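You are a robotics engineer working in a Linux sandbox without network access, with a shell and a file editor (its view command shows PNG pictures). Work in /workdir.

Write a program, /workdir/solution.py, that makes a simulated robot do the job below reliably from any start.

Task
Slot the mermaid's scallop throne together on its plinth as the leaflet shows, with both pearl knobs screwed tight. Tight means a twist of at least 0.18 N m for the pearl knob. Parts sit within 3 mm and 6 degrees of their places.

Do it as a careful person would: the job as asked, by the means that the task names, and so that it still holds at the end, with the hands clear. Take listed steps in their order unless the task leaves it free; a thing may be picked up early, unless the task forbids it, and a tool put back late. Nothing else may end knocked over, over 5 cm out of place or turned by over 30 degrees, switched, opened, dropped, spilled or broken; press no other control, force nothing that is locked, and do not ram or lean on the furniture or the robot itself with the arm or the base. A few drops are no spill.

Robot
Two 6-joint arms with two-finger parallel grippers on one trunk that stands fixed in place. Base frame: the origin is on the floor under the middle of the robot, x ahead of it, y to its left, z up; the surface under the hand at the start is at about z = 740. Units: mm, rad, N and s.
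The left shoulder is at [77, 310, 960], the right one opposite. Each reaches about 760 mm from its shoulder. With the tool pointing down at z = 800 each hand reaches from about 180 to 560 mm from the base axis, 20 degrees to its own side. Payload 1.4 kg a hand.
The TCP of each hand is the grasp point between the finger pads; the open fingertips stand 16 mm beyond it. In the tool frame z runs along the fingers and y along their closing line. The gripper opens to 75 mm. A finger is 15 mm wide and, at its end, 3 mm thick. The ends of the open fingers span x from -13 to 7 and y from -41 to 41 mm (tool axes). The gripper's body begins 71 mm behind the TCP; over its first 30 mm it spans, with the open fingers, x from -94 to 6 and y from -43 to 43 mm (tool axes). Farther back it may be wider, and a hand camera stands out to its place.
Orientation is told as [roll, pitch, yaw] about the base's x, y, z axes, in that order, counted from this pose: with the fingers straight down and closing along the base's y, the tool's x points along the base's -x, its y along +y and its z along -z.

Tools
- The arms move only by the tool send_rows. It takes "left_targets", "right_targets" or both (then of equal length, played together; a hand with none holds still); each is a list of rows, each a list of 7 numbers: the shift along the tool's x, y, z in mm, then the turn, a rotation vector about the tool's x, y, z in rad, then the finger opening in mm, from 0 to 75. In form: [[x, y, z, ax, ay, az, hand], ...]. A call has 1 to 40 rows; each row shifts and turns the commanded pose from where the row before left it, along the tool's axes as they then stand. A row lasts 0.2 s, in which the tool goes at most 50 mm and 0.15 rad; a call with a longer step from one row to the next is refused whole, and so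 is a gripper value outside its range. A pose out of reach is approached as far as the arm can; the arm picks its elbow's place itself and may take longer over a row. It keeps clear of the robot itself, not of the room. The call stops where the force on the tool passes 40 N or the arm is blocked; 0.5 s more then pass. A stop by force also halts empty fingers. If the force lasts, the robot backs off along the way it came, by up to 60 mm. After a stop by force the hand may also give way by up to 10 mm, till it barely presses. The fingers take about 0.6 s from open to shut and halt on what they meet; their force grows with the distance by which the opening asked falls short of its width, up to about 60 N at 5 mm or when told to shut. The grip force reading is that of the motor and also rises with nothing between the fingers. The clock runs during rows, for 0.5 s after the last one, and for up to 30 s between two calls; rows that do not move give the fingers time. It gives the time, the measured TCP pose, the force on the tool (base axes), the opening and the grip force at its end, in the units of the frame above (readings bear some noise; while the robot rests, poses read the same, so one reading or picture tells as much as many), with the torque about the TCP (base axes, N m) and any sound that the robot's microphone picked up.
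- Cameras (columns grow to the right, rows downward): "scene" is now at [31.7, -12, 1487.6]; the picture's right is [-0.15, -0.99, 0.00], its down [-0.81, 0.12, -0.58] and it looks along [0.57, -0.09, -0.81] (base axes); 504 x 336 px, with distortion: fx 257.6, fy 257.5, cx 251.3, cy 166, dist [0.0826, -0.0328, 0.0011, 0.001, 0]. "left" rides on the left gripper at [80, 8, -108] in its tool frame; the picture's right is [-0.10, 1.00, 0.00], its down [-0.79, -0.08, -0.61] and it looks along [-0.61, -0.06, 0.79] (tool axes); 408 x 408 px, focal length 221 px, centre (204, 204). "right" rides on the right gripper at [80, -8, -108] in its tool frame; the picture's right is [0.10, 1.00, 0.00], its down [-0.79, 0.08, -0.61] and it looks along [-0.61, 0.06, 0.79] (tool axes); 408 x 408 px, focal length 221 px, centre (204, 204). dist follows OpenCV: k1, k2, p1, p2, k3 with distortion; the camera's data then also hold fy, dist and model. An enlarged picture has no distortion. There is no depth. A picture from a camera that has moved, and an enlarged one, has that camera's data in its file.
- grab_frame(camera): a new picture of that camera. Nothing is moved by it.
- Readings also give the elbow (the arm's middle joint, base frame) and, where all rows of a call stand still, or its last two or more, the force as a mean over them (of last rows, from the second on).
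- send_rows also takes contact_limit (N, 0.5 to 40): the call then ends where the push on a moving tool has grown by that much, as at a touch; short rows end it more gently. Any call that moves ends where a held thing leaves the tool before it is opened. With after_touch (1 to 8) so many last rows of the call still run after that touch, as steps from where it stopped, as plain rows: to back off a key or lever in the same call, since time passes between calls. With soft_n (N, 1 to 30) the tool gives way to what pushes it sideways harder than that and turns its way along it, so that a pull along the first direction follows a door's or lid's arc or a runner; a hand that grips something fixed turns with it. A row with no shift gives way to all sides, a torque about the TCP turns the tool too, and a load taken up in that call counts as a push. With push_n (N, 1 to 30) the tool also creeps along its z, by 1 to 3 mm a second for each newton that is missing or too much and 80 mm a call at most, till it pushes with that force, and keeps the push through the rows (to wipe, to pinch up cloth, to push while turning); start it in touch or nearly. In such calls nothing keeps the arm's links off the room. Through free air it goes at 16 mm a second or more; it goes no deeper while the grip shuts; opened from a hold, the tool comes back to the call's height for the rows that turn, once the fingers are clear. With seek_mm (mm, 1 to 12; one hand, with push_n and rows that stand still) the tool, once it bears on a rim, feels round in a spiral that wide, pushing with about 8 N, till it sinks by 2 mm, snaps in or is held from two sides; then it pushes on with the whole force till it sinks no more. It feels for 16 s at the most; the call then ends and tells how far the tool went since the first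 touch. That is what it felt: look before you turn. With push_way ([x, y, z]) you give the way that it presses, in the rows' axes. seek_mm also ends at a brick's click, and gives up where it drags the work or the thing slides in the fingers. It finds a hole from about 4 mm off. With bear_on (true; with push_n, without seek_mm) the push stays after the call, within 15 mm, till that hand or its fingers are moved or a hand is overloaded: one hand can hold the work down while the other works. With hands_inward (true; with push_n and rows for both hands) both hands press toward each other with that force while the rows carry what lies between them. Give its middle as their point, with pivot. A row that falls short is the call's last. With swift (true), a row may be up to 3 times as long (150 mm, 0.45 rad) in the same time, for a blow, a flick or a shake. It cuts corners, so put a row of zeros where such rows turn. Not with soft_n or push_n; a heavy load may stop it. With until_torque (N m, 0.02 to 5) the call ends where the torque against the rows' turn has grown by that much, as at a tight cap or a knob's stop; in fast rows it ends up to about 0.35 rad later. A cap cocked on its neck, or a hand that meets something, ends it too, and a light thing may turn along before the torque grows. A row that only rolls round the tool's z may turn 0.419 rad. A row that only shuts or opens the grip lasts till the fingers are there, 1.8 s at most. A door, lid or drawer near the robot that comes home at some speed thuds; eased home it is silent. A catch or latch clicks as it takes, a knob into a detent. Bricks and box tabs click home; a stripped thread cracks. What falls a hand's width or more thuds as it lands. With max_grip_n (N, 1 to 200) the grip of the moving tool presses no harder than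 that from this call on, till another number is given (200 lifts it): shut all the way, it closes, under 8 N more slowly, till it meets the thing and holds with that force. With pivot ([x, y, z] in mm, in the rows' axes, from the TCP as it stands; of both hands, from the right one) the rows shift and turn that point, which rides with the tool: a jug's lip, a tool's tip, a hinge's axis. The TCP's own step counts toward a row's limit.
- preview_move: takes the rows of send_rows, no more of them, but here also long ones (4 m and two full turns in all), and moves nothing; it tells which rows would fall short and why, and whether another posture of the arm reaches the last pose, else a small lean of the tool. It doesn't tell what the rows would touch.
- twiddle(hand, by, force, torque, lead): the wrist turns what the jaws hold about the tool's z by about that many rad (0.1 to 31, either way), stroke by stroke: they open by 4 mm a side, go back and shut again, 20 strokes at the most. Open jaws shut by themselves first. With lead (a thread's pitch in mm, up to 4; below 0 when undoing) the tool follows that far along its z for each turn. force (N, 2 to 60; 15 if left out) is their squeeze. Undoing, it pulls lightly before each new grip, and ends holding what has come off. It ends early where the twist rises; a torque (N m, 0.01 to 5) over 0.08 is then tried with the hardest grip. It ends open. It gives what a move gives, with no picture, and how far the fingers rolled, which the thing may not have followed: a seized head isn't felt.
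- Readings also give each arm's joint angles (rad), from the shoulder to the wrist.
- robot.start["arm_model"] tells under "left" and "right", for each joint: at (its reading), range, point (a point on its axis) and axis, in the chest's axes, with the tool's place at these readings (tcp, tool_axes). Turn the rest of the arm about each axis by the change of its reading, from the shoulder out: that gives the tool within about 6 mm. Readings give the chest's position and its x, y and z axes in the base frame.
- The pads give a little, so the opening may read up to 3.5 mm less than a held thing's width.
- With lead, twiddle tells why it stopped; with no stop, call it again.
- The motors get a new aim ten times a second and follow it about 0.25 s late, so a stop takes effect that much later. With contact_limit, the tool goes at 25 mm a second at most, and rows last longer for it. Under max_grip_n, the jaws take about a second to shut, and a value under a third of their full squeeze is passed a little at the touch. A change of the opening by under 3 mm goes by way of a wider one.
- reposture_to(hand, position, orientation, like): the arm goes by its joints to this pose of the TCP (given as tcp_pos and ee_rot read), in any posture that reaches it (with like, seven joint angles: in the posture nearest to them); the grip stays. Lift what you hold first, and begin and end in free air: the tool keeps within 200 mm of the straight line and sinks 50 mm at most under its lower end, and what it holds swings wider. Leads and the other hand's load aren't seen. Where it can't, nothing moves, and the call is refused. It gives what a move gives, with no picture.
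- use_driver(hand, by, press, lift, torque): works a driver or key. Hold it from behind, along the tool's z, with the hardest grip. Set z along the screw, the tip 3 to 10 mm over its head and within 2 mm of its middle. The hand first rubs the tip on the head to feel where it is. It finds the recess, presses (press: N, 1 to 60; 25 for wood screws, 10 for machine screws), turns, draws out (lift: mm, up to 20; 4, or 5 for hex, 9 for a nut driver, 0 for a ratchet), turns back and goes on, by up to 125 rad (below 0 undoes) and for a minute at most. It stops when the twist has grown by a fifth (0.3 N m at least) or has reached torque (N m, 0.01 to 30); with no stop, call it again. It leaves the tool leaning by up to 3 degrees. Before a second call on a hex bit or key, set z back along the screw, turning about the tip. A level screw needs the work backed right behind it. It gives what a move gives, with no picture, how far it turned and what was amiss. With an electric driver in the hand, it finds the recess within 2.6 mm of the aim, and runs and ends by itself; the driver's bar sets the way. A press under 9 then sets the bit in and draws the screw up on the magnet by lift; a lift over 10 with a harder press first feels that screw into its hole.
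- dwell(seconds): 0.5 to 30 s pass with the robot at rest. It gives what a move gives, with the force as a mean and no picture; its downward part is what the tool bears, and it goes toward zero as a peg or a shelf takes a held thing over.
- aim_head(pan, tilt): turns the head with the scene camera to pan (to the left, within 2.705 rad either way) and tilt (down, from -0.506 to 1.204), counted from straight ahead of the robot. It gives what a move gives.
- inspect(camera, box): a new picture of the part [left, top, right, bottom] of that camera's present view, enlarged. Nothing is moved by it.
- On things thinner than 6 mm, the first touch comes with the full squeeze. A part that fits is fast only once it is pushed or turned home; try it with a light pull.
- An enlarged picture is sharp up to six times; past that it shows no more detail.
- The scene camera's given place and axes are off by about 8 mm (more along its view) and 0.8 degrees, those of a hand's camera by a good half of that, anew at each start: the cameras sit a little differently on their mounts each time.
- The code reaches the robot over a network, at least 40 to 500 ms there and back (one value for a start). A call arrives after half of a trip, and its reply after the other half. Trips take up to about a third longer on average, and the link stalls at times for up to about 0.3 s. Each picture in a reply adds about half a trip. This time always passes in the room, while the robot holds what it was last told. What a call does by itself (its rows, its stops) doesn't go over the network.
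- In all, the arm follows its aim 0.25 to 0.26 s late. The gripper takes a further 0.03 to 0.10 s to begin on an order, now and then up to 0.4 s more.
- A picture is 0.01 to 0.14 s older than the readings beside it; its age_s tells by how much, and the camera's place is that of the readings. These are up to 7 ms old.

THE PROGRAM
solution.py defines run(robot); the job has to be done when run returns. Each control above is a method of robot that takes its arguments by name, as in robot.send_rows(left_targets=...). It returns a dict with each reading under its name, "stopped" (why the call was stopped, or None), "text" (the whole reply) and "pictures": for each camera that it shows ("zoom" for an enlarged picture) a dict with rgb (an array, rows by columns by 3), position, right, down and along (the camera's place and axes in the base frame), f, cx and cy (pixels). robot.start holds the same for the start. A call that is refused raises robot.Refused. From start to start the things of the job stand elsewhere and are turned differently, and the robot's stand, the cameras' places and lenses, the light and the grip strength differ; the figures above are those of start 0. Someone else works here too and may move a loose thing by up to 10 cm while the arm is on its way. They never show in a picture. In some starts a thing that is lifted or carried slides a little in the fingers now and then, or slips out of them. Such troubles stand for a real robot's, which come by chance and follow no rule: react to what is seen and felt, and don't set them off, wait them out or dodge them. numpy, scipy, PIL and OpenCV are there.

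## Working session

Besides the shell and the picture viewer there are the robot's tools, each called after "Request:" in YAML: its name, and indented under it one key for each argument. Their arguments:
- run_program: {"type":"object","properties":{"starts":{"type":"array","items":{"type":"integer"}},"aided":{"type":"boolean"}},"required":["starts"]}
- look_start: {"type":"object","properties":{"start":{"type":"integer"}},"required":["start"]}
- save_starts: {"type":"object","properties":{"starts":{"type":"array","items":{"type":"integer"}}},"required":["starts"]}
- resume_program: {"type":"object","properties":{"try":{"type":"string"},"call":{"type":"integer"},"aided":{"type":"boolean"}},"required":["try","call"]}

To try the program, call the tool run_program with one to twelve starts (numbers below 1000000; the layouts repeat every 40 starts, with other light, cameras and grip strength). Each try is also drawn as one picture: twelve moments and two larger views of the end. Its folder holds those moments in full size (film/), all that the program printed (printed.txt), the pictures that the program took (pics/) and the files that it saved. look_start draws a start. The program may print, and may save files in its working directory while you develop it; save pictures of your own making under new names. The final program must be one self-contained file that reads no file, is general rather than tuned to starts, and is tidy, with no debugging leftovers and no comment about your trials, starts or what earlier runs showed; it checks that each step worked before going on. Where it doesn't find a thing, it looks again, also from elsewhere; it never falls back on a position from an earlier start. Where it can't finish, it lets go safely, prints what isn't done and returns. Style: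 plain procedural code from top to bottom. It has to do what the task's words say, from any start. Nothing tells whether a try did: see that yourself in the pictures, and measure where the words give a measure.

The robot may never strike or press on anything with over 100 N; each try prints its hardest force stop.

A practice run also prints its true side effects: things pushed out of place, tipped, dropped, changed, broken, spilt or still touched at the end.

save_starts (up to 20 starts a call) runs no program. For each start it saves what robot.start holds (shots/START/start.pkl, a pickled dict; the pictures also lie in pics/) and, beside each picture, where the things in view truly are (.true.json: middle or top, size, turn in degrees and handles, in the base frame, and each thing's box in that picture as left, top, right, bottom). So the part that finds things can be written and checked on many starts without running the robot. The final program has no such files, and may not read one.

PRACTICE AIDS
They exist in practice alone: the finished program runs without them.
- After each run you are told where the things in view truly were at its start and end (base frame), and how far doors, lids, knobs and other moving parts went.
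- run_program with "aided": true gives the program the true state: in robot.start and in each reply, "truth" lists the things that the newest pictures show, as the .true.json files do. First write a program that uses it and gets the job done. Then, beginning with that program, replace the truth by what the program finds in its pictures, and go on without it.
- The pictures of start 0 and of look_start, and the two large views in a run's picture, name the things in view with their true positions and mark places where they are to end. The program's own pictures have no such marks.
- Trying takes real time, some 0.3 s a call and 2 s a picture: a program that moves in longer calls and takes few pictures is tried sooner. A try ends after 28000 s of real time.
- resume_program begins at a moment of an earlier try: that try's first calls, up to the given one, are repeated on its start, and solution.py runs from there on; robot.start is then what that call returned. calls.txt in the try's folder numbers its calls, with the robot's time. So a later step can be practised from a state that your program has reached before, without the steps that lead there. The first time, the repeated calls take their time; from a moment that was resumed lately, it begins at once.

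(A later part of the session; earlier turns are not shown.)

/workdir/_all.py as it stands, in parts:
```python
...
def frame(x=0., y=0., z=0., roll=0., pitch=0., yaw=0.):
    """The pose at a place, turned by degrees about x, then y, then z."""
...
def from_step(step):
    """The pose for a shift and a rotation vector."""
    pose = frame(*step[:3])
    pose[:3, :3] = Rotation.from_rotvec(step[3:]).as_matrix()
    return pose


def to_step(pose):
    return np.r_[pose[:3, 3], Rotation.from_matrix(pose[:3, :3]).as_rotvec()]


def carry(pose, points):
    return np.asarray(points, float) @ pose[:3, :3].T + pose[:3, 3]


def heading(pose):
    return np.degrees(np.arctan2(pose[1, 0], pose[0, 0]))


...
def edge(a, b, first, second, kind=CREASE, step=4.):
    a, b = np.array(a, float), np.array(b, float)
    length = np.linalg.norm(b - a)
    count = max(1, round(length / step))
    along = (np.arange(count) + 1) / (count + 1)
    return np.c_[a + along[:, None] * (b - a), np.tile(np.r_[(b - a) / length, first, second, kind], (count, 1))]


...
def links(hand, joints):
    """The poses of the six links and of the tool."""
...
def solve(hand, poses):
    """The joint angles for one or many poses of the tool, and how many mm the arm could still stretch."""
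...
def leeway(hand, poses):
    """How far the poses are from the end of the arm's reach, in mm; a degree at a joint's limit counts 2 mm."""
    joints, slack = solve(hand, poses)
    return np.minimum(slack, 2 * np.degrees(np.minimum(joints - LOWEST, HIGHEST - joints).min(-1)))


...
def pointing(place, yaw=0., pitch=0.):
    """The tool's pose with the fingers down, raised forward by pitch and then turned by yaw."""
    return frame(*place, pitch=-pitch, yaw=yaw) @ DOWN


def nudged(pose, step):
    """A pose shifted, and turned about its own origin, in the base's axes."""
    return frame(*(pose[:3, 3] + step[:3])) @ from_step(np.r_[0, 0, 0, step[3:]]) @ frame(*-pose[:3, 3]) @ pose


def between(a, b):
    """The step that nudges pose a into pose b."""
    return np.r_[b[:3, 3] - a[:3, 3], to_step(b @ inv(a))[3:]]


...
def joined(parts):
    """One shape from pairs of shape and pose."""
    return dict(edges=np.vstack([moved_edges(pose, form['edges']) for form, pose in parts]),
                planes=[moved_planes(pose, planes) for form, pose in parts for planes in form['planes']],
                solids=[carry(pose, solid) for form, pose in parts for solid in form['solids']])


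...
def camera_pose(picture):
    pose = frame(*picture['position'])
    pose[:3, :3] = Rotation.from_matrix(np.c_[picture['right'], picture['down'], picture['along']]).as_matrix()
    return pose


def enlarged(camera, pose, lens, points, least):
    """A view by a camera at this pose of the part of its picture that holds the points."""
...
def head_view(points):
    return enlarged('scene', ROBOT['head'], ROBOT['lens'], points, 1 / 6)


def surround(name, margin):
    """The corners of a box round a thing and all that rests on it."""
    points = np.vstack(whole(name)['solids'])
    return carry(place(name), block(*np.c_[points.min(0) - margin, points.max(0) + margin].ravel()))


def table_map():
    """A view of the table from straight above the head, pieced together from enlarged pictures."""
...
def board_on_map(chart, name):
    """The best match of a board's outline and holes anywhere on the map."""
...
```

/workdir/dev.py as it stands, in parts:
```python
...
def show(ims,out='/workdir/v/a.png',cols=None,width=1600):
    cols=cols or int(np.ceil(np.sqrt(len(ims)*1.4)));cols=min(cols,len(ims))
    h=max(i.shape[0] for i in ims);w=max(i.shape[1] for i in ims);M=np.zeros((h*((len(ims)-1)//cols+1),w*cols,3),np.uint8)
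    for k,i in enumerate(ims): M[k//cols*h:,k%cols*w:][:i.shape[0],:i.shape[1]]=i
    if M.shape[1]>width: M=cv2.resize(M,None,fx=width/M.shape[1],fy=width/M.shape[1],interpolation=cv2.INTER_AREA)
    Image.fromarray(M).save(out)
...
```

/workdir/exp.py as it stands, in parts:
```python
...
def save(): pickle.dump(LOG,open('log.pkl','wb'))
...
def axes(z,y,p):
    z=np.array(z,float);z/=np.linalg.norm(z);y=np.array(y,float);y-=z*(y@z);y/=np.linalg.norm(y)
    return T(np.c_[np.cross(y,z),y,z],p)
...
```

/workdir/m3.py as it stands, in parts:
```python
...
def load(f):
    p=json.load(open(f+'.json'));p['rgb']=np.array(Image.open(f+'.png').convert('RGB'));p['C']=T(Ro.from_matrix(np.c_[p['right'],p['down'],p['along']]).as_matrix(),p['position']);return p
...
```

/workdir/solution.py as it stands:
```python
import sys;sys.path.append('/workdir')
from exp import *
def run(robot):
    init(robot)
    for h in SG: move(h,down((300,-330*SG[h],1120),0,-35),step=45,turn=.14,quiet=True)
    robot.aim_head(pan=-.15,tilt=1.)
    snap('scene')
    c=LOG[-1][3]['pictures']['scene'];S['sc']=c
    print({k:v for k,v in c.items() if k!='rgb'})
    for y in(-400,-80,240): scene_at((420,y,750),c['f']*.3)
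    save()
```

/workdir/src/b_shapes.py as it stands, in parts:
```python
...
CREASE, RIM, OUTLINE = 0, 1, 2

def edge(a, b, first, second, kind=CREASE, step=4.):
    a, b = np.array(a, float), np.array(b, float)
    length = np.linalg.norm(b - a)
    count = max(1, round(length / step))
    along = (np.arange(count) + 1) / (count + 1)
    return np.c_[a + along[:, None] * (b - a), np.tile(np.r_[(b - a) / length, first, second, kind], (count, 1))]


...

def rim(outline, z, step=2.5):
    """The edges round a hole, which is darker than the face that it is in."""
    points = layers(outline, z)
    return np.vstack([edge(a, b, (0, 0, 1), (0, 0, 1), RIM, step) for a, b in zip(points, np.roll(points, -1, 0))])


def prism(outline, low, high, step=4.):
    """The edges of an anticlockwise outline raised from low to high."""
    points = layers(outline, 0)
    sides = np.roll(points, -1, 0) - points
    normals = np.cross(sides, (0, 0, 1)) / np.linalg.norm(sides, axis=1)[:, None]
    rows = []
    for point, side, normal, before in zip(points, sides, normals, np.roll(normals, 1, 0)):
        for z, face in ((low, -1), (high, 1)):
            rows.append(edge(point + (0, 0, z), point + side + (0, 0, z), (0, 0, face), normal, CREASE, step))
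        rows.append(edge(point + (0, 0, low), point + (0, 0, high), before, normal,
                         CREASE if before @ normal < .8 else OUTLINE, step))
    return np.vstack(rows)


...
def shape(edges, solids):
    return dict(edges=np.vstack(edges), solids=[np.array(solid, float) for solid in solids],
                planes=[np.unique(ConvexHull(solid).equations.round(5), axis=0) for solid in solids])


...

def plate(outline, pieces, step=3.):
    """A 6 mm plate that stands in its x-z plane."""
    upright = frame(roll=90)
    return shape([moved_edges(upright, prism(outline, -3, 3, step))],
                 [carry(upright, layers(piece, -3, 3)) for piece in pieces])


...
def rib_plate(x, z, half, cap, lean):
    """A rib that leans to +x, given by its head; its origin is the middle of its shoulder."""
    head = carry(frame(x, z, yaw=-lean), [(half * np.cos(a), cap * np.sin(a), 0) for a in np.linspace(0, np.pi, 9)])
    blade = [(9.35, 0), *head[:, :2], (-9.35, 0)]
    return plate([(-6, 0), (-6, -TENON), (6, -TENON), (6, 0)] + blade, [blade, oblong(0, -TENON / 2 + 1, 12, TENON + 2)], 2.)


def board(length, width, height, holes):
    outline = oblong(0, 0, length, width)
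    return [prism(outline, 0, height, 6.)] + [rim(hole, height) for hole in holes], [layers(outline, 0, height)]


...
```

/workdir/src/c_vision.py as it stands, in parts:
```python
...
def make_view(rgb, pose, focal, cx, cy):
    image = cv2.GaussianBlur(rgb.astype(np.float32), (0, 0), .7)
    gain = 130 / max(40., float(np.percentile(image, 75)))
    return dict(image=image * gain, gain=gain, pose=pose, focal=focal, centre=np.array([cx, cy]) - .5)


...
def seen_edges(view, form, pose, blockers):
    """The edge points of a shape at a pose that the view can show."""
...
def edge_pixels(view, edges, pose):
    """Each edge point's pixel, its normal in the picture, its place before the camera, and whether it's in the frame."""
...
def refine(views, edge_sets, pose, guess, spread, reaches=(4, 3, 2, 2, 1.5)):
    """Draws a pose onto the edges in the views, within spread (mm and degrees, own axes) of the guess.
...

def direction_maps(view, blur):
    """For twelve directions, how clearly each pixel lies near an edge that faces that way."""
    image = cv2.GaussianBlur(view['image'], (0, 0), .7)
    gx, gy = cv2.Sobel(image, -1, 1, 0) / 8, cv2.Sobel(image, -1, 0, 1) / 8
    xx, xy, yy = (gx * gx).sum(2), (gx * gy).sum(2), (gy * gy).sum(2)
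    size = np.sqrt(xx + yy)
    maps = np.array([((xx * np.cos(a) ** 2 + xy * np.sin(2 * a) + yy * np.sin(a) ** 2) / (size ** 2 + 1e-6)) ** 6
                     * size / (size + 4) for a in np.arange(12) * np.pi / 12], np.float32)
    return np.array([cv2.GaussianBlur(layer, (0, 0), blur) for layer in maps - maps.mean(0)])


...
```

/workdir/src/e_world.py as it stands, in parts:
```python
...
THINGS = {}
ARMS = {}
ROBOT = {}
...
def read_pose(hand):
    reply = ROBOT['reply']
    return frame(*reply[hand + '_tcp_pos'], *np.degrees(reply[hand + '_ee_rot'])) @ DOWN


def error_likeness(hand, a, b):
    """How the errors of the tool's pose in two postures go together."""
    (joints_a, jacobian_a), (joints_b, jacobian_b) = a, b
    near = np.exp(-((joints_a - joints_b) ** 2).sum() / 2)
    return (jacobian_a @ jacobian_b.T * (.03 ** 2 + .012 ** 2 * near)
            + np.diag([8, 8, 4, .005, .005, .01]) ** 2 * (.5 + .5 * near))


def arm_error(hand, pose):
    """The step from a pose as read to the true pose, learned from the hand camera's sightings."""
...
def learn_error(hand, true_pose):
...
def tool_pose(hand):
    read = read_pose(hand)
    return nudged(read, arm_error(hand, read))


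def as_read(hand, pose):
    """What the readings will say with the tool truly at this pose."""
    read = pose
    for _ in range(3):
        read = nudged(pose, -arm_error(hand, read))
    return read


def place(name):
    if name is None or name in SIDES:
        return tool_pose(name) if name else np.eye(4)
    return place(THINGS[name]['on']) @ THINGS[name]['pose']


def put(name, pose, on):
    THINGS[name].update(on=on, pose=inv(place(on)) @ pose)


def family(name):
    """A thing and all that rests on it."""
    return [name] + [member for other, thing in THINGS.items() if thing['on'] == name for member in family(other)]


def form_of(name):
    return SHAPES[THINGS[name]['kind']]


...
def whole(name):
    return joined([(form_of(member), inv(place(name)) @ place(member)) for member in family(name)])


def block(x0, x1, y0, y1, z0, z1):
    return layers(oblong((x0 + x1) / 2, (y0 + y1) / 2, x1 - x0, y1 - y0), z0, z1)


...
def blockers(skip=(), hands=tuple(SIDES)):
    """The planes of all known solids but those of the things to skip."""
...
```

View /workdir/v/a.png

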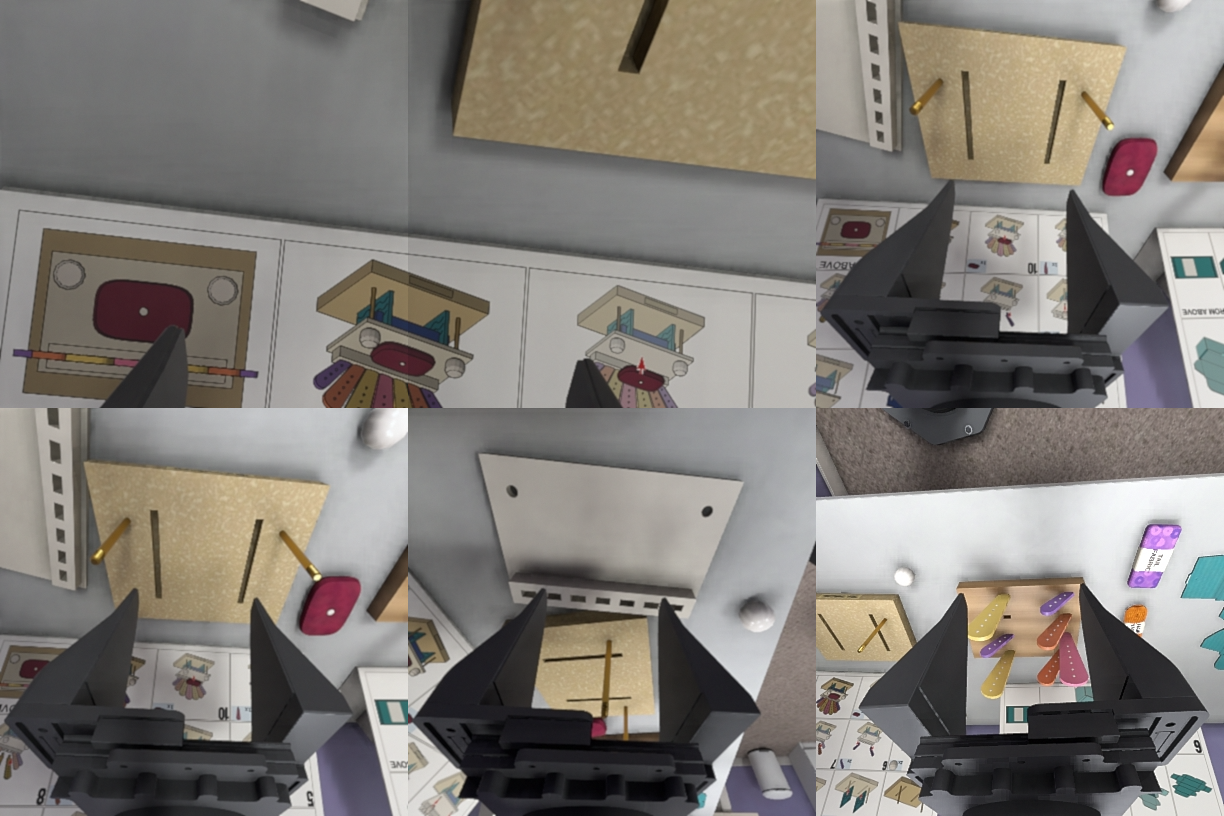

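```bash
cd /workdir; python3 - <<'E'
import re
s=open('src/c_vision.py').read()
s=s.replace('''def direction_maps(view, blur):
    """For twelve directions, how clearly each pixel lies near an edge that faces that way."""
    image = cv2.GaussianBlur(view['image'], (0, 0), .7)
''','''def direction_maps(view, blur):
    """For twelve directions, how clearly each pixel lies near an edge that faces that way."""
    if blur in view:
        return view[blur]
    image = cv2.GaussianBlur(view['image'], (0, 0), .7)
''').replace('''    return np.array([cv2.GaussianBlur(layer, (0, 0), blur) for layer in maps - maps.mean(0)])
''','''    view[blur] = np.array([cv2.GaussianBlur(layer, (0, 0), blur) for layer in maps - maps.mean(0)])
    return view[blur]
''')
open('src/c_vision.py','w').write(s)
s=open('src/e_world.py').read()
s=s.replace('''            + np.diag([8, 8, 4, .005, .005, .01]) ** 2 * (.5 + .5 * near))''','''            + np.diag([15, 15, 8, .01, .01, .02]) ** 2 + np.diag([5, 5, 3, .004, .004, .007]) ** 2 * near)''')
open('src/e_world.py','w').write(s)
E
cat > src/g_motion.py <<'E'


# ---------------------------------------------------------------- moving the arms
# An arm's aim is the pose, as read, that it was last told to take.

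def act(control, **arguments):
    ROBOT['reply'] = getattr(ROBOT['controls'], control)(**arguments)
    return ROBOT['reply']


def width(hand):
    return ROBOT['reply'][hand + '_gripper_width']


def line(a, b, stride, turn=.1):
    """Poses from a to b, at most stride mm and turn rad apart."""
    step = between(a, b)
    count = int(max(np.linalg.norm(step[:3]) / stride, np.linalg.norm(step[3:]) / turn)) + 1
    return [nudged(a, step * (k + 1) / count) for k in range(count)]


def play(hand, aims, **options):
    """Leads an arm's aim through these poses, one a row; tells whether it ran to the end."""
    arm = ARMS[hand]
    rows = [[*to_step(inv(a) @ b).tolist(), float(arm['opening'])] for a, b in zip([arm['aim']] + aims, aims)]
    for first in range(0, len(rows), 40):
        if act('send_rows', **{hand + '_targets': rows[first:first + 40]}, **options)['stopped']:
            arm['aim'] = read_pose(hand)
            return False
    arm['aim'] = aims[-1]
    return True


def grip(hand, opening, **options):
    ARMS[hand]['opening'] = opening
    play(hand, [ARMS[hand]['aim']] * 3, **options)


def glide(hand, pose, stride=15., **options):
    """Aims the tool straight at a true pose."""
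    return play(hand, line(ARMS[hand]['aim'], as_read(hand, pose), stride), **options)


def shift(hand, step, stride=15., **options):
    """Moves the aim by a step in the base's axes."""
    aim = ARMS[hand]['aim']
    return play(hand, line(aim, nudged(aim, np.r_[step, np.zeros(6 - len(step))]), stride), **options)


def settle(hand, pose, within=1.5, tries=4):
    """Makes up for the joints' sag and friction till the tool rests at a true pose."""
    for _ in range(tries):
        miss = between(tool_pose(hand), pose)
        if np.linalg.norm(miss * (1, 1, .5, 80, 80, 80)) < within:
            break
        shift(hand, .8 * miss)


def swing(hand, start, end, arc):
    """Poses by the joints from start to end, the shoulder raised by arc rad on the way."""
    a, b = solve(hand, np.array([start, end]))[0]
    count = 4
    while True:
        shares = np.linspace(0, 1, count + 1)
        eased = shares ** 2 * (3 - 2 * shares)
        joints = a + np.outer(eased, b - a) + np.outer(np.sin(np.pi * shares), arc * np.array([0, -1, -.3, 1, 0, 0]))
        poses = [links(hand, angles)[-1] for angles in joints.clip(LOWEST + .02, HIGHEST - .02)]
        longest = np.max([gap(*pair) for pair in zip(poses, poses[1:])], 0) / (42, 8)
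        if longest.max() < 1:
            return poses[1:-1] + [end]
        count = int(count * longest.max()) + 1
E
cat > src/h_sight.py <<'E'


# ---------------------------------------------------------------- looking with the hands' cameras

FINGER_OUTLINE = ((-43.3, 39.3, -29.5), (-29.4, 38.6, -12.8), (-17.3, 37.8, .7), (-5.2, 37.8, 14.5), (1.7, 37.7, 14.4),
                  (5.5, 38.4, 15.8), (6, 40.6, 14.1), (5.7, 43, 1.8), (5.9, 45.3, -11.7), (6.3, 47.3, -17.7),
                  (6.3, 53.2, -31.5), (6.5, 60, -48.4))


def camera_mount(hand, picture):
    """Where a hand's camera sits on the tool, from its picture of the open fingers."""
    side = SIDES[hand]
    nominal = frame(79.6, -7.9 * side, -107.9, -37.75, 0, 90 - 5.6 * side)
    outlines = np.array(FINGER_OUTLINE[::-1]), np.array(FINGER_OUTLINE) * (1, -1, 1)
    edges = [edge(a, b, (1, 0, 0), (1, 0, 0), RIM, np.linalg.norm(a - b) / 4) for points in outlines
             for a, b in zip(points, points[1:])]
    view = make_view(picture['rgb'], nominal, picture['f'], picture['cx'], picture['cy'])
    pose, shares, _ = locate([view], dict(edges=np.vstack(edges), planes=[]), np.eye(4), (8, 8, 8, .5, .5, .5), [[]],
                             12, (0,), (-12, -6, 0, 6, 12))
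    return inv(pose) @ nominal, shares[0]


def hand_view(hand, points, least=.3):
    return enlarged(hand, tool_pose(hand) @ ARMS[hand]['mount'], ARMS[hand]['lens'], points, least)


def sight(hand, name, points=None):
    """Finds a board with the hand's camera and learns from it where the hand truly is; returns the view."""
    fresh = not ARMS[hand]['sightings']
    view = hand_view(hand, surround(name, 40 if fresh else 10) if points is None else points)
    hiding = [blockers(family(name))]
    pose, shares, spread = locate([view], whole(name), place(name), FREE, hiding,
                                  *((50, (-8, -4, 0, 4, 8), (-25, -12, 0, 12, 25)) if fresh else (14, (-3, 0, 3), (-6, 0, 6))))
    pose, shares, spread = locate([view], whole(name), pose, FREE, hiding)
    view['pose'] = place(name) @ inv(pose) @ view['pose']
    learn_error(hand, view['pose'] @ inv(ARMS[hand]['mount']))
    return view
E
cat > build.py <<'E'
"""build.py main.py : src/[a-y]*.py + main -> solution.py"""
import glob,sys
src=''.join(open(f).read() for f in sorted(glob.glob('/workdir/src/[a-y]_*.py')))
for f in sys.argv[1:]: src+='\n\n'+open(f).read()
open('/workdir/solution.py','w').write(src)
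E
cat > dbg.py <<'E'
# ---- development only
import pickle as _pk, time as _tm
from PIL import Image as _Im
np.set_printoptions(precision=2,suppress=True,linewidth=200)
_N=[0];_T0=_tm.time()
def deg6(M):
    s=to_step(M);s[3:]=np.degrees(s[3:]);return s
def _draw(view,edges,pose,text,k=2):
    im=cv2.resize((view['image']*1.3).clip(0,255).astype(np.uint8),None,fx=k,fy=k,interpolation=cv2.INTER_CUBIC)
    if len(edges):
        u,_,_,ok=edge_pixels(view,edges,pose)
        for x,y in ((u[ok]+.5)*k).astype(int): im[y,x]=im[y,x-1]=im[y-1,x]=(255,0,0)
    cv2.putText(im,text,(3,18),0,.6,(255,255,0),2)
    return im
_locate=locate
QUIET=[True]
def locate(views,form,guess,spread,blockers,*a,**k):
    r=_locate(views,form,guess,spread,blockers,*a,**k)
    if not QUIET[0]:
        _N[0]+=1
        es=[seen_edges(v,form,r[0],b) for v,b in zip(views,blockers)]
        print(f'  loc{_N[0]}',deg6(inv(guess)@r[0]),'share',r[1],[len(e) for e in es],'sd',r[2])
        for i,(v,e) in enumerate(zip(views,es)):
            _Im.fromarray(_draw(v,e,r[0],f'{_N[0]} {r[1][i]:.2f}')).save(f'o{_N[0]:03d}_{i}.jpg',quality=88)
    return r
def extra(r):
    return [l for l in r['text'].split('\n') if not l.startswith(('left_','right_','chest','head','time_s')) and 'joints allow' not in l]
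_act=act
CALLS=[0]
def act(control,**k):
    r=_act(control,**k)
    e=extra(r)
    if e or r['stopped']: print('   >>',r['time_s'],control,r['stopped'],e)
    return r
def dump(tag):
    _pk.dump((THINGS,ARMS,{k:v for k,v in ROBOT.items() if k not in('controls','reply')}),open(f'state_{tag}.pkl','wb'))
    print('== state',tag,'time',ROBOT['reply']['time_s'],'real',round(_tm.time()-_T0))
def undump(robot,path):
    a,b,c=_pk.load(open(path,'rb'));THINGS.update(a);ARMS.update(b);ROBOT.update(c,controls=robot,reply=robot.start)
def truth(*names):
    r=ROBOT['controls'].grab_frame(camera='scene')
    for t in r.get('truth',[]):
        if any(n in t['name'] for n in names): print('   T',t['name'],t['centre'],t['yaw'],t['tilt'],t['foot_top_z'])
E
cat > x1.py <<'E'
def stock():
    for n in('plinth','seat','rib rack','plate rack','cushion'):THINGS[n]=dict(kind=n,on=None,pose=frame(z=-500))
    for n,y in zip(('rail 1','rail 2','panel 1','panel 2'),ROWS):THINGS[n]=dict(kind=n[:-2],on='plate rack',pose=frame(0,y,8))
    for n,x,y in(('purple 1',-75,-63),('orange 1',-75,-21),('pink 1',-75,21),('orange 2',-75,63),('yellow 1',25,-63),('purple 2',25,21),('yellow 2',25,63)):
        THINGS[n]=dict(kind=n[:-2],on='rib rack',pose=frame(x,y,22.3,pitch=0 if 'pink' in n else 2))
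def level_head():
    rows,vals=[],[]
    for n in BOARDS:
        P=place(n)
        rows+=[np.r_[1,P[0,3]-430,P[1,3]]/1.5,np.r_[0,1,0]/.008,np.r_[0,0,1]/.008]
        vals+=[(P[2,3]-TABLE)/1.5,-P[0,2]/.008,-P[1,2]/.008]
    dz,a,b=np.linalg.lstsq(np.array(rows),vals,rcond=None)[0]
    C=frame(430,0,TABLE)@from_step(np.r_[0,0,-dz,-b,a,0])@frame(-430,0,-TABLE)
    print('level',dz,np.degrees((a,b)))
    ROBOT['head']=C@ROBOT['head']
    for n in BOARDS:
        P=C@place(n);print(n,P[:3,3],heading(P),np.degrees(P[:2,2]));put(n,frame(*P[:2,3],TABLE,yaw=heading(P)),None)
def go(hand,pose,arc=0.):
    return play(hand,swing(hand,ARMS[hand]['aim'],as_read(hand,pose),arc))
def begin(robot):
    ROBOT.update(controls=robot,reply=robot.start)
    for h in SIDES:
        m,sh=camera_mount(h,robot.start['pictures'][h]);print(h,sh)
        ARMS[h]=dict(aim=read_pose(h),opening=75,sightings=[],mount=m,lens=robot.start['pictures'][h])
        go(h,pointing((300,-330*SIDES[h],1120),0,35))
    act('aim_head',pan=-.15,tilt=1.)
    ROBOT['lens']=robot.grab_frame(camera='scene')['pictures']['scene'];ROBOT['head']=camera_pose(ROBOT['lens'])
    stock();chart=table_map()
    for n in BOARDS: put(n,board_on_map(chart,n)[0],None)
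    level_head()
UP=lambda z:frame(z=z)
def gauge(h,name,target,pts):
    v2=head_view(pts)
    put(target,locate([v2],whole(target),place(target),ON_TABLE,[blockers(family(target))],5)[0],None)
    v1=sight(h,target,pts)
    hid=blockers([name])
    X=locate([v1,v2],form_of(name),place(name),(4,1,4,1,4,1),[hid,hid],5)[0]
    X=locate([v1,v2],form_of(name),X,(4,1,4,1,4,1),[hid,hid])[0]
    put(name,X,h)
def run(robot):
    begin(robot);QUIET[0]=False
    h='right';name='panel 1'
    G=frame(0,0,67)@DOWN
    if leeway(h,place(name)@frame(yaw=180)@G)>leeway(h,place(name)@G): G=frame(yaw=180)@G
    P=place(name)@G
    go(h,UP(90)@P);sight(h,'plate rack');print('err',arm_error(h,read_pose(h)))
    ARMS[h]['opening']=30
    glide(h,UP(35)@P);sight(h,'plate rack');print('err',arm_error(h,read_pose(h)))
    glide(h,P,8);settle(h,P);print('at grasp',deg6(inv(P)@tool_pose(h)))
    grip(h,0);print(width(h),'closed',deg6(inv(P)@tool_pose(h)))
    put(name,place(name),h);THINGS[name]['pose']=inv(G)
    shift(h,(0,0,25),4);shift(h,(0,0,80))
    S=max([place('plinth')@frame(45,0,20,yaw=y) for y in(90,-90)],key=lambda S:leeway(h,S@G))
    go(h,UP(30)@S@G,.2)
    sight(h,'plinth')
    for z in(25,8):
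        glide(h,UP(z)@S@inv(THINGS[name]['pose']),6);settle(h,UP(z)@S@inv(THINGS[name]['pose']))
        gauge(h,name,'plinth',carry(S,block(-70,70,-50,50,-5,z+75)))
        print('z',z,'part',deg6(inv(S)@place(name)),'inhand',deg6(G@THINGS[name]['pose']))
    ROBOT['S']=S;dump('hover')
    truth('panel','plinth')
E
python3 build.py dbg.py x1.py; python3 -c "import solution"
```

```text
(no output)
```

Request:
run_program:
  starts: [0]
  aided: true

```text
start 0: the program ran to its end; ended at 47 s after 30 calls; force stops 0; side effects: th side is still touched; picture: runs/013_start0/film.png
truly, at the start (base frame, mm): throne plinth middle [508.0, -123.0, 789.0], turned -102.0 degrees; teal side panel middle [441.0, -441.0, 783.0], turned -110.0 degrees; blue cross rail middle [362.0, -412.0, 763.0], turned -110.0 degrees; teal side panel middle [480.0, -456.0, 783.0], turned -110.0 degrees; blue cross rail middle [401.0, -427.0, 763.0], turned -110.0 degrees; throne seat middle [426.0, -270.0, 751.0], turned -26.0 degrees; pink shell rib middle [580.0, 255.0, 808.0], turned -99.0 degrees; yellow shell rib middle [603.0, 131.0, 803.0], turned -99.0 degrees; yellow shell rib middle [479.0, 151.0, 803.0], turned -99.0 degrees; orange shell rib middle [535.0, 240.0, 792.0], turned -99.0 degrees; orange shell rib middle [618.0, 227.0, 792.0], turned -99.0 degrees; purple shell rib middle [562.0, 138.0, 780.0], turned -99.0 degrees; purple shell rib middle [494.0, 250.0, 780.0], turned -99.0 degrees; red velvet cushion middle [592.0, 18.0, 749.0], turned -7.0 degrees; pearl knob middle [422.0, 21.0, 752.0], turned 107.0 degrees; pearl knob middle [319.0, -160.0, 752.0], turned 179.0 degrees
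truly, at the end (base frame, mm): throne plinth middle [508.0, -123.0, 789.0], turned -102.0 degrees; teal side panel middle [495.0, -167.0, 798.0], turned 168.0 degrees; blue cross rail middle [362.0, -412.0, 763.0], turned -110.0 degrees; throne seat middle [426.0, -270.0, 751.0], turned -26.0 degrees; pink shell rib middle [580.0, 255.0, 808.0], turned -99.0 degrees; yellow shell rib middle [603.0, 131.0, 803.0], turned -99.0 degrees; yellow shell rib middle [479.0, 151.0, 803.0], turned -99.0 degrees; orange shell rib middle [535.0, 240.0, 792.0], turned -99.0 degrees; orange shell rib middle [618.0, 227.0, 792.0], turned -99.0 degrees; purple shell rib middle [562.0, 138.0, 780.0], turned -99.0 degrees; purple shell rib middle [494.0, 250.0, 780.0], turned -99.0 degrees; red velvet cushion middle [592.0, 18.0, 749.0], turned -7.0 degrees; pearl knob middle [422.0, 21.0, 752.0], turned 107.0 degrees; pearl knob middle [319.0, -160.0, 752.0], turned 179.0 degrees; throne leaflet middle [722.0, -223.0, 873.0], turned -103.0 degrees; panel rack middle [421.0, -434.0, 748.0], turned -110.0 degrees
14  0.38]
plinth [ 502.24 -109.81  739.68] -101.8862894279279 [-0.03 -0.03]
seat [ 421.35 -257.11  740.27] -26.14268892304615 [-0.02  0.08]
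plate rack [ 416.9  -422.05  739.74] -109.85354905905142 [-0.09  0.22]
rib rack [540.11 196.6  740.31] -98.72264652770481 [ 0.16 -0.04]
  loc1 [13.27  1.17 -0.2  -2.28 -1.41  0.46] share [0.76] [906] sd [0.07 0.07 0.18 0.09 0.1  0.04]
  loc2 [-0.01 -0.02 -0.04 -0.03 -0.    0.  ] share [0.78] [906] sd [0.07 0.07 0.18 0.08 0.1  0.04]
err [-4.25 11.14  1.14  0.01 -0.05 -0.01]
  loc3 [-0.02  0.47  0.41 -0.13 -0.11  0.15] share [0.77] [854] sd [0.07 0.05 0.12 0.06 0.08 0.04]
  loc4 [-0.   -0.   -0.01  0.    0.   -0.  ] share [0.77] [854] sd [0.07 0.05 0.12 0.06 0.08 0.04]
err [-4.18 10.79  0.54  0.01 -0.05 -0.01]
at grasp [-0.64  0.28 -0.29 -0.05  0.17 -0.14]
5.1 closed [-0.27 -0.5  -0.33  0.24  0.05 -0.09]
  loc5 [-2.93 -2.23  0.23 -0.3   0.25  0.26] share [0.85] [409] sd [0.07 0.07 0.16 0.07 0.08 0.04]
  loc6 [-0.01  0.01 -0.02  0.02  0.01 -0.  ] share [0.87] [409] sd [0.07 0.07 0.16 0.08 0.08 0.04]
  loc7 [ 0.1   0.09 -0.   -0.   -0.   -0.06] share [0.91] [371] sd [0.06 0.1  0.   0.   0.   0.08]
  loc8 [ 2.31  1.15  2.33  0.05  0.05 -0.1 ] share [0.86] [376] sd [0.05 0.06 0.11 0.08 0.06 0.05]
  loc9 [-0.    0.   -0.01 -0.    0.    0.  ] share [0.86] [376] sd [0.05 0.06 0.11 0.08 0.06 0.05]
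  loc10 [ 3.87  0.15  4.42  0.09 -3.64 -0.14] share [0.79 0.86] [126, 72] sd [0.66 0.14 0.5  0.09 0.4  0.16]
  loc11 [ 0.49 -0.2   0.27 -0.04 -0.22  0.24] share [0.78 0.89] [99, 71] sd [0.62 0.09 0.45 0.07 0.34 0.13]
z 25 part [ 8.73 -3.28 23.17  0.07 -4.56 -0.02] inhand [ 4.34 -0.06  4.72  0.04 -3.86  0.1 ]
  loc12 [ 0.01 -0.   -0.   -0.   -0.   -0.01] share [0.95] [322] sd [0.06 0.1  0.   0.   0.   0.08]
  loc13 [-0.97  0.59 -0.64  0.25 -0.17  0.15] share [0.79] [348] sd [0.05 0.05 0.1  0.07 0.06 0.05]
  loc14 [-0.01  0.    0.    0.   -0.   -0.  ] share [0.87] [348] sd [0.05 0.05 0.1  0.07 0.06 0.05]
  loc15 [ 0.2   0.44  0.41  0.01  0.01 -0.47] share [0.7  0.83] [130, 52] sd [0.8  0.16 0.54 0.12 0.44 0.15]
  loc16 [-0.   -0.36 -0.15 -0.07 -0.04  0.42] share [0.71 0.8 ] [96, 52] sd [0.79 0.1  0.56 0.08 0.46 0.13]
z 8 part [ 1.41  1.14  6.01 -0.08 -0.39 -0.14] inhand [ 4.51  0.03  4.99 -0.02 -3.89  0.05]
== state hover time 46.0 real 85
   T throne plinth [508.0, -123.0, 789.0] -102.0 0 [740.0, 837.0]
   T teal side panel [495.0, -167.0, 798.0] 168.0 4 [760.0, 836.0]
   T teal side panel [480.0, -456.0, 783.0] -110.0 0 [748.0, 818.0]
```

```bash
cd /workdir; cat > ov.py <<'E'
import sys,glob
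from dev import *
r=glob.glob(f'/workdir/runs/{int(sys.argv[1]):03d}_*{sys.argv[2]}')[0] if sys.argv[2]!='-' else glob.glob(f'/workdir/runs/{int(sys.argv[1]):03d}_*')[0]
fs=[f for a in sys.argv[3:] for f in sorted(glob.glob(f'{r}/o{int(a):03d}_*.jpg'))]
show([np.array(Image.open(f)) for f in fs],cols=2 if len(fs)<=4 else 3)
E
python3 ov.py 13 - 4 9 11 16; cat runs/013_start0/calls.txt | cut -c1-150
```

```text
1 2.3 s send_rows
2 5.1 s send_rows
3 6.2 s aim_head
4 6.3 s grab_frame
5 6.5 s inspect
6 6.6 s inspect
7 6.8 s inspect
8 23.1 s send_rows
9 23.1 s inspect
10 25.1 s send_rows
11 25.2 s inspect
12 27.5 s send_rows
13 28.3 s send_rows
14 29.7 s send_rows
15 31.7 s send_rows
16 33.5 s send_rows
17 37.3 s send_rows
18 37.4 s inspect
19 38.6 s send_rows
20 39.8 s send_rows
21 40.9 s send_rows
22 41.9 s send_rows
23 42.8 s send_rows
24 42.9 s inspect
25 43.2 s inspect
26 45.2 s send_rows
27 46.0 s send_rows
28 46.1 s inspect
29 46.5 s inspect
30 47.3 s grab_frame
```

View /workdir/v/a.png

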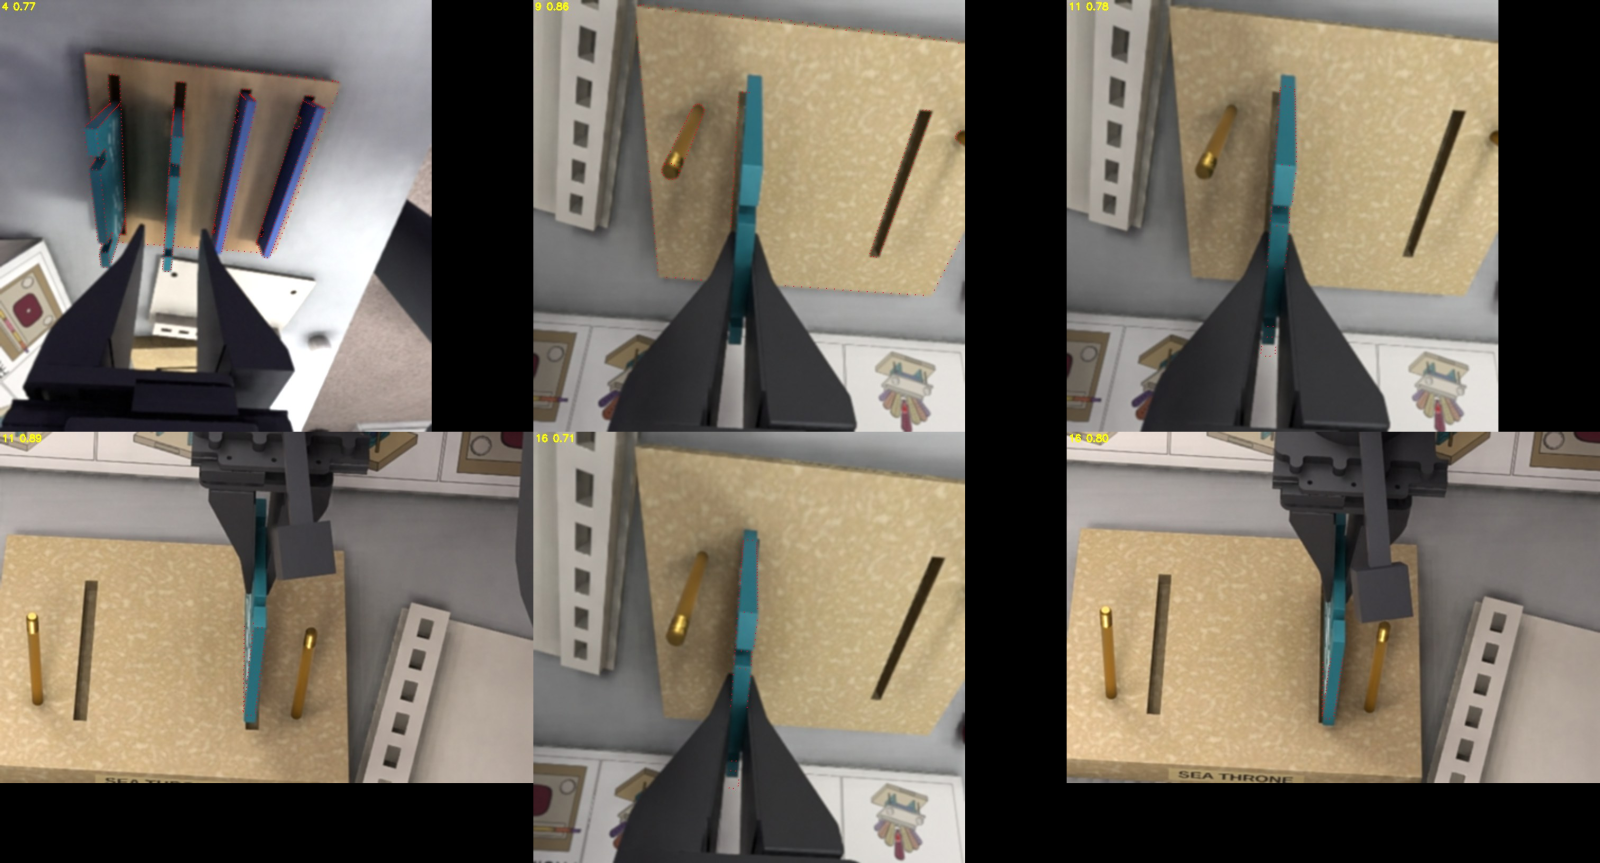

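```bash
cd /workdir; python3 - <<'E'
s=open('src/b_shapes.py').read()
s=s.replace('''def edge(a, b, first, second, kind=CREASE, step=4.):
    a, b = np.array(a, float), np.array(b, float)
    length = np.linalg.norm(b - a)
    count = max(1, round(length / step))
    along = (np.arange(count) + 1) / (count + 1)''','''def edge(a, b, first, second, kind=CREASE, step=4., least=1):
    a, b = np.array(a, float), np.array(b, float)
    length = np.linalg.norm(b - a)
    count = max(least, round(length / step))
    along = (np.arange(count) + 1.5) / (count + 2)''')
s=s.replace('''def rim(outline, z, step=2.5):''','''def rim(outline, z, least=4):''').replace("(0, 0, 1), (0, 0, 1), RIM, step)","(0, 0, 1), (0, 0, 1), RIM, 4., least)")
s=s.replace("def prism(outline, low, high, step=4.):","def prism(outline, low, high, step=4., least=1):")
s=s.replace("CREASE if before @ normal < .8 else OUTLINE, step))","CREASE if before @ normal < .8 else OUTLINE, step, least))")
s=s.replace("def plate(outline, pieces, step=3.):","def plate(outline, pieces, step=6.):").replace("prism(outline, -3, 3, step))","prism(outline, -3, 3, step, 5))")
s=s.replace("TENON + 2)], 2.)","TENON + 2)], 3.)")
s=s.replace("[rim(hole, height) for hole in holes]","[rim(hole, height, 16 // len(hole)) for hole in holes]")
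open('src/b_shapes.py','w').write(s)
s=open('src/c_vision.py').read()
s+='''

def support(view, edges, poses):
    """How well the view bears out the edge points at each of many poses that differ little."""
    _, normals, _, inside = edge_pixels(view, edges, poses[len(poses) // 2])
    ways = np.round(np.arctan2(normals[inside, 1], normals[inside, 0]) * 12 / np.pi).astype(int) % 12
    local = (inv(view['pose']) @ poses)[:, :3] @ np.c_[edges[inside, :3], np.ones(inside.sum())].T
    x, y = np.round(local[:, :2] / local[:, 2:] * view['focal'] + view['centre'][:, None]).astype(int).transpose(1, 0, 2)
    maps = direction_maps(view, 1.5)
    return maps[ways, y.clip(0, maps.shape[1] - 1), x.clip(0, maps.shape[2] - 1)].sum(1)
'''
open('src/c_vision.py','w').write(s)
s=open('src/h_sight.py').read()
s+='''

def slides(reach, turn):
    """The ways in which a thing may have slid between the pads, in the tool's axes."""
    steps = np.linspace(-reach, reach, 2 * int(reach) + 1)
    return np.array([frame(x, 0, z, pitch=pitch) for x in steps for z in steps for pitch in np.linspace(-turn, turn, 2 * int(turn / 1.5) + 1)])


SLIDES = slides(8, 12)


def in_hand(hand, name, views):
    """Measures how a thing lies in the fingers; returns the share of its edges that each view bears out."""
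    tool, hiding = tool_pose(hand), blockers([name])
    form = joined([(form_of(name), THINGS[name]['pose'])])
    edge_sets = [seen_edges(view, form, tool, hiding) for view in views]
    counts = [len(edges) for edges in edge_sets]
    votes = sum(support(view, edges, tool @ SLIDES) for view, edges in zip(views, edge_sets))
    pose, shares, _ = refine(views, edge_sets, tool, tool, (.7, .5, .7, .5, .7, .5))
    slid = tool @ SLIDES[votes.argmax()]
    other, other_shares, _ = refine(views, edge_sets, slid, slid, (1.5, .5, 1.5, .5, 1.5, .5))
    if (other_shares - shares) @ counts > .03 * sum(counts):
        pose, shares = other, other_shares
    put(name, pose @ THINGS[name]['pose'], hand)
    return shares
'''
open('src/h_sight.py','w').write(s)
s=open('dbg.py').read()
s+='''_in_hand=in_hand
def in_hand(hand,name,views):
    old=THINGS[name]['pose'];_N[0]+=1
    if not QUIET[0]: _pk.dump((hand,name,[{k:(v.astype(np.float16) if k=='image' else v) for k,v in w.items() if isinstance(k,str)} for w in views],THINGS,{h:{k:v for k,v in a.items() if k!='lens'} for h,a in ARMS.items()},{k:v for k,v in ROBOT['reply'].items() if k!='pictures'}),open(f'ih{_N[0]:03d}.pkl','wb'))
    r=_in_hand(hand,name,views)
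    if not QUIET[0]:
        print(f'  inhand{_N[0]}',name,deg6(THINGS[name]['pose']@inv(old)),r)
        b=blockers([name])
        for i,v in enumerate(views): _Im.fromarray(_draw(v,seen_edges(v,form_of(name),place(name),b),place(name),f'{_N[0]} {r[i]:.2f}')).save(f'o{_N[0]:03d}_{i}.jpg',quality=88)
    return r
'''
open('dbg.py','w').write(s)
E
cat > x2.py <<'E'
UP=lambda z:frame(z=z)
def gauge(h,name,target,pts):
    QUIET[0]=True
    v2=head_view(pts)
    put(target,locate([v2],whole(target),place(target),ON_TABLE,[blockers(family(target))],5)[0],None)
    v1=sight(h,target,pts)
    QUIET[0]=False
    in_hand(h,name,[v1,v2])
def run(robot):
    undump(robot,'/workdir/runs/013_start0/state_hover.pkl')
    h='right';name='panel 1';S=ROBOT['S'];ARMS[h]['aim']=read_pose(h)
    G=frame(0,0,67)@DOWN
    if gap(inv(G),THINGS[name]['pose'])[1]>90: G=frame(yaw=180)@G
    THINGS[name]['pose']=inv(G)
    def to(P,stride=6):
        T=P@inv(THINGS[name]['pose']);shift(h,between(tool_pose(h),T),stride);settle(h,T)
    def say(t): print(t,ROBOT['reply']['time_s'],deg6(inv(S)@place(name)),'F',ROBOT['reply'][h+'_wrist_force'])
    def look(): gauge(h,name,'plinth',carry(S,block(-70,70,-50,50,-5,85)));say('look')
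    to(S@frame(z=12));look()
    for dx,dy in((0,1.5),(1.5,-1.5),(-2.5,2.5)):
        to(S@frame(dx,dy,5));look()
        play(h,[ARMS[h]['aim']]*3,push_n=10,seek_mm=4);say('seek');look()
        ARMS[h]['aim']=read_pose(h)
        shift(h,(0,0,S[2,3]+15-place(name)[2,3]),4);say('up');ARMS[h]['aim']=read_pose(h)
    truth('panel','plinth')
E
python3 build.py dbg.py x2.py; python3 -c "import solution"
```

```text
(no output)
```

Request:
resume_program:
  try: "013_start0"
  call: 18
  aided: true

```text
start 0: the program ran to its end; ended at 123 s after 40 calls; force stops 0; side effects: th side is still touched; picture: runs/014_start0/film.png
truly, at the start (base frame, mm): throne plinth middle [508.0, -123.0, 789.0], turned -102.0 degrees; teal side panel middle [441.0, -441.0, 783.0], turned -110.0 degrees; blue cross rail middle [362.0, -412.0, 763.0], turned -110.0 degrees; teal side panel middle [480.0, -456.0, 783.0], turned -110.0 degrees; blue cross rail middle [401.0, -427.0, 763.0], turned -110.0 degrees; throne seat middle [426.0, -270.0, 751.0], turned -26.0 degrees; pink shell rib middle [580.0, 255.0, 808.0], turned -99.0 degrees; yellow shell rib middle [603.0, 131.0, 803.0], turned -99.0 degrees; yellow shell rib middle [479.0, 151.0, 803.0], turned -99.0 degrees; orange shell rib middle [535.0, 240.0, 792.0], turned -99.0 degrees; orange shell rib middle [618.0, 227.0, 792.0], turned -99.0 degrees; purple shell rib middle [562.0, 138.0, 780.0], turned -99.0 degrees; purple shell rib middle [494.0, 250.0, 780.0], turned -99.0 degrees; red velvet cushion middle [592.0, 18.0, 749.0], turned -7.0 degrees; pearl knob middle [422.0, 21.0, 752.0], turned 107.0 degrees; pearl knob middle [319.0, -160.0, 752.0], turned 179.0 degrees
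truly, at the end (base frame, mm): throne plinth middle [508.0, -122.0, 789.0], turned -102.0 degrees; teal side panel middle [498.0, -170.0, 795.0], turned 169.0 degrees; blue cross rail middle [362.0, -412.0, 763.0], turned -110.0 degrees; throne seat middle [426.0, -270.0, 751.0], turned -26.0 degrees; pink shell rib middle [580.0, 255.0, 808.0], turned -99.0 degrees; yellow shell rib middle [603.0, 131.0, 803.0], turned -99.0 degrees; yellow shell rib middle [479.0, 151.0, 803.0], turned -99.0 degrees; orange shell rib middle [535.0, 240.0, 792.0], turned -99.0 degrees; orange shell rib middle [618.0, 227.0, 792.0], turned -99.0 degrees; purple shell rib middle [562.0, 138.0, 780.0], turned -99.0 degrees; purple shell rib middle [494.0, 250.0, 780.0], turned -99.0 degrees; red velvet cushion middle [592.0, 18.0, 749.0], turned -7.0 degrees; pearl knob middle [422.0, 21.0, 752.0], turned 107.0 degrees; pearl knob middle [319.0, -160.0, 752.0], turned 179.0 degrees; throne leaflet middle [722.0, -223.0, 873.0], turned -103.0 degrees; panel rack middle [421.0, -434.0, 748.0], turned -110.0 degrees
  inhand1 panel 1 [ 0.09 -0.1  -0.92  0.31  0.75  0.13] [0.85 0.91]
look 41.4 [-1.3   0.47 10.91  0.43 -0.81 -0.27] F [-6.2, -1.7, -0.6]
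  inhand2 panel 1 [ 0.09  0.04 -0.16 -0.24 -0.02 -0.06] [0.84 0.86]
look 47.0 [-0.83  0.56  7.19 -0.29  0.16  0.32] F [-6.5, -2.1, -0.5]
   >> 66.2 send_rows None ['the right tool went since the first touch: [-0.1, -1.1, -1.2]']
seek 66.2 [-0.22 -0.53 -3.07 -1.55  0.46  0.08] F [1.2, 0.7, 9.8]
  inhand3 panel 1 [-0.5  -0.08  0.2  -0.14  1.28 -0.04] [0.86 0.86]
look 66.2 [ 0.23  0.17 -1.83 -1.9  -0.84 -0.06] F [1.2, 0.7, 9.8]
up 68.9 [ 0.54  0.1  -1.23 -1.84 -0.89 -0.06] F [-1.2, -0.1, 1.3]
  inhand4 panel 1 [ 0.2   0.01 -0.28  0.01  0.25 -0.02] [0.89 0.84]
look 73.3 [ 4.57 -0.11  1.2   0.57 -0.77  0.06] F [6.8, 1.8, 0.2]
   >> 93.1 send_rows None ['the right tool went since the first touch: [-1.2, -0.9, 0.3]']
seek 93.1 [ 5.7  -1.8  -3.2  -0.85  0.58 -0.29] F [2.9, -0.1, 9.9]
  inhand5 panel 1 [-0.28 -0.02  0.14  0.11  0.32  0.03] [0.89 0.85]
look 93.1 [ 4.06 -0.53 -0.58 -0.96  0.49 -0.57] F [2.9, -0.1, 9.9]
up 96.0 [ 4.24 -0.37 -0.52 -0.84  0.32 -0.58] F [-5.4, -1.7, 2.7]
  inhand6 panel 1 [ 0.24 -0.02 -0.29 -0.03  0.27  0.12] [0.86 0.85]
look 100.2 [-2.43  2.59  1.43  0.21 -0.29  0.24] F [1.7, 0.1, -1.3]
   >> 120.0 send_rows None ['the right tool went since the first touch: [0.4, -1.4, -0.1]']
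seek 120.0 [-3.57  3.06 -1.64 -1.56  0.58  1.1 ] F [5.0, 2.2, 9.6]
  inhand7 panel 1 [-0.11  0.05  0.03 -0.05  0.54 -0.05] [0.87 0.85]
look 120.0 [-3.17  2.56 -0.49 -1.78  0.18  1.11] F [5.0, 2.2, 9.6]
up 122.7 [-2.86  2.61 -0.09 -1.79  0.18  1.11] F [-2.3, -0.6, 2.2]
   T throne plinth [508.0, -122.0, 789.0] -102.0 0 [740.0, 837.0]
   T teal side panel [498.0, -170.0, 795.0] 169.0 2 [760.0, 830.0]
   T teal side panel [480.0, -456.0, 783.0] -110.0 0 [748.0, 818.0]
```

```bash
cd /workdir; python3 - <<'E'
from dev import *
ims=[]
for n in (2,3,7):
    a=np.array(Image.open(f'runs/014_start0/o{n:03d}_0.jpg'));ims.append(cv2.resize(a[100:720,270:520],None,fx=1.4,fy=1.4))
    a=np.array(Image.open(f'runs/014_start0/o{n:03d}_1.jpg'));print(a.shape);ims.append(cv2.resize(a[0:620,400:600],None,fx=1.4,fy=1.4))
show(ims,cols=6,width=1900)
E
```

```text
(664, 1008, 3)
(664, 1008, 3)
(664, 1008, 3)
```

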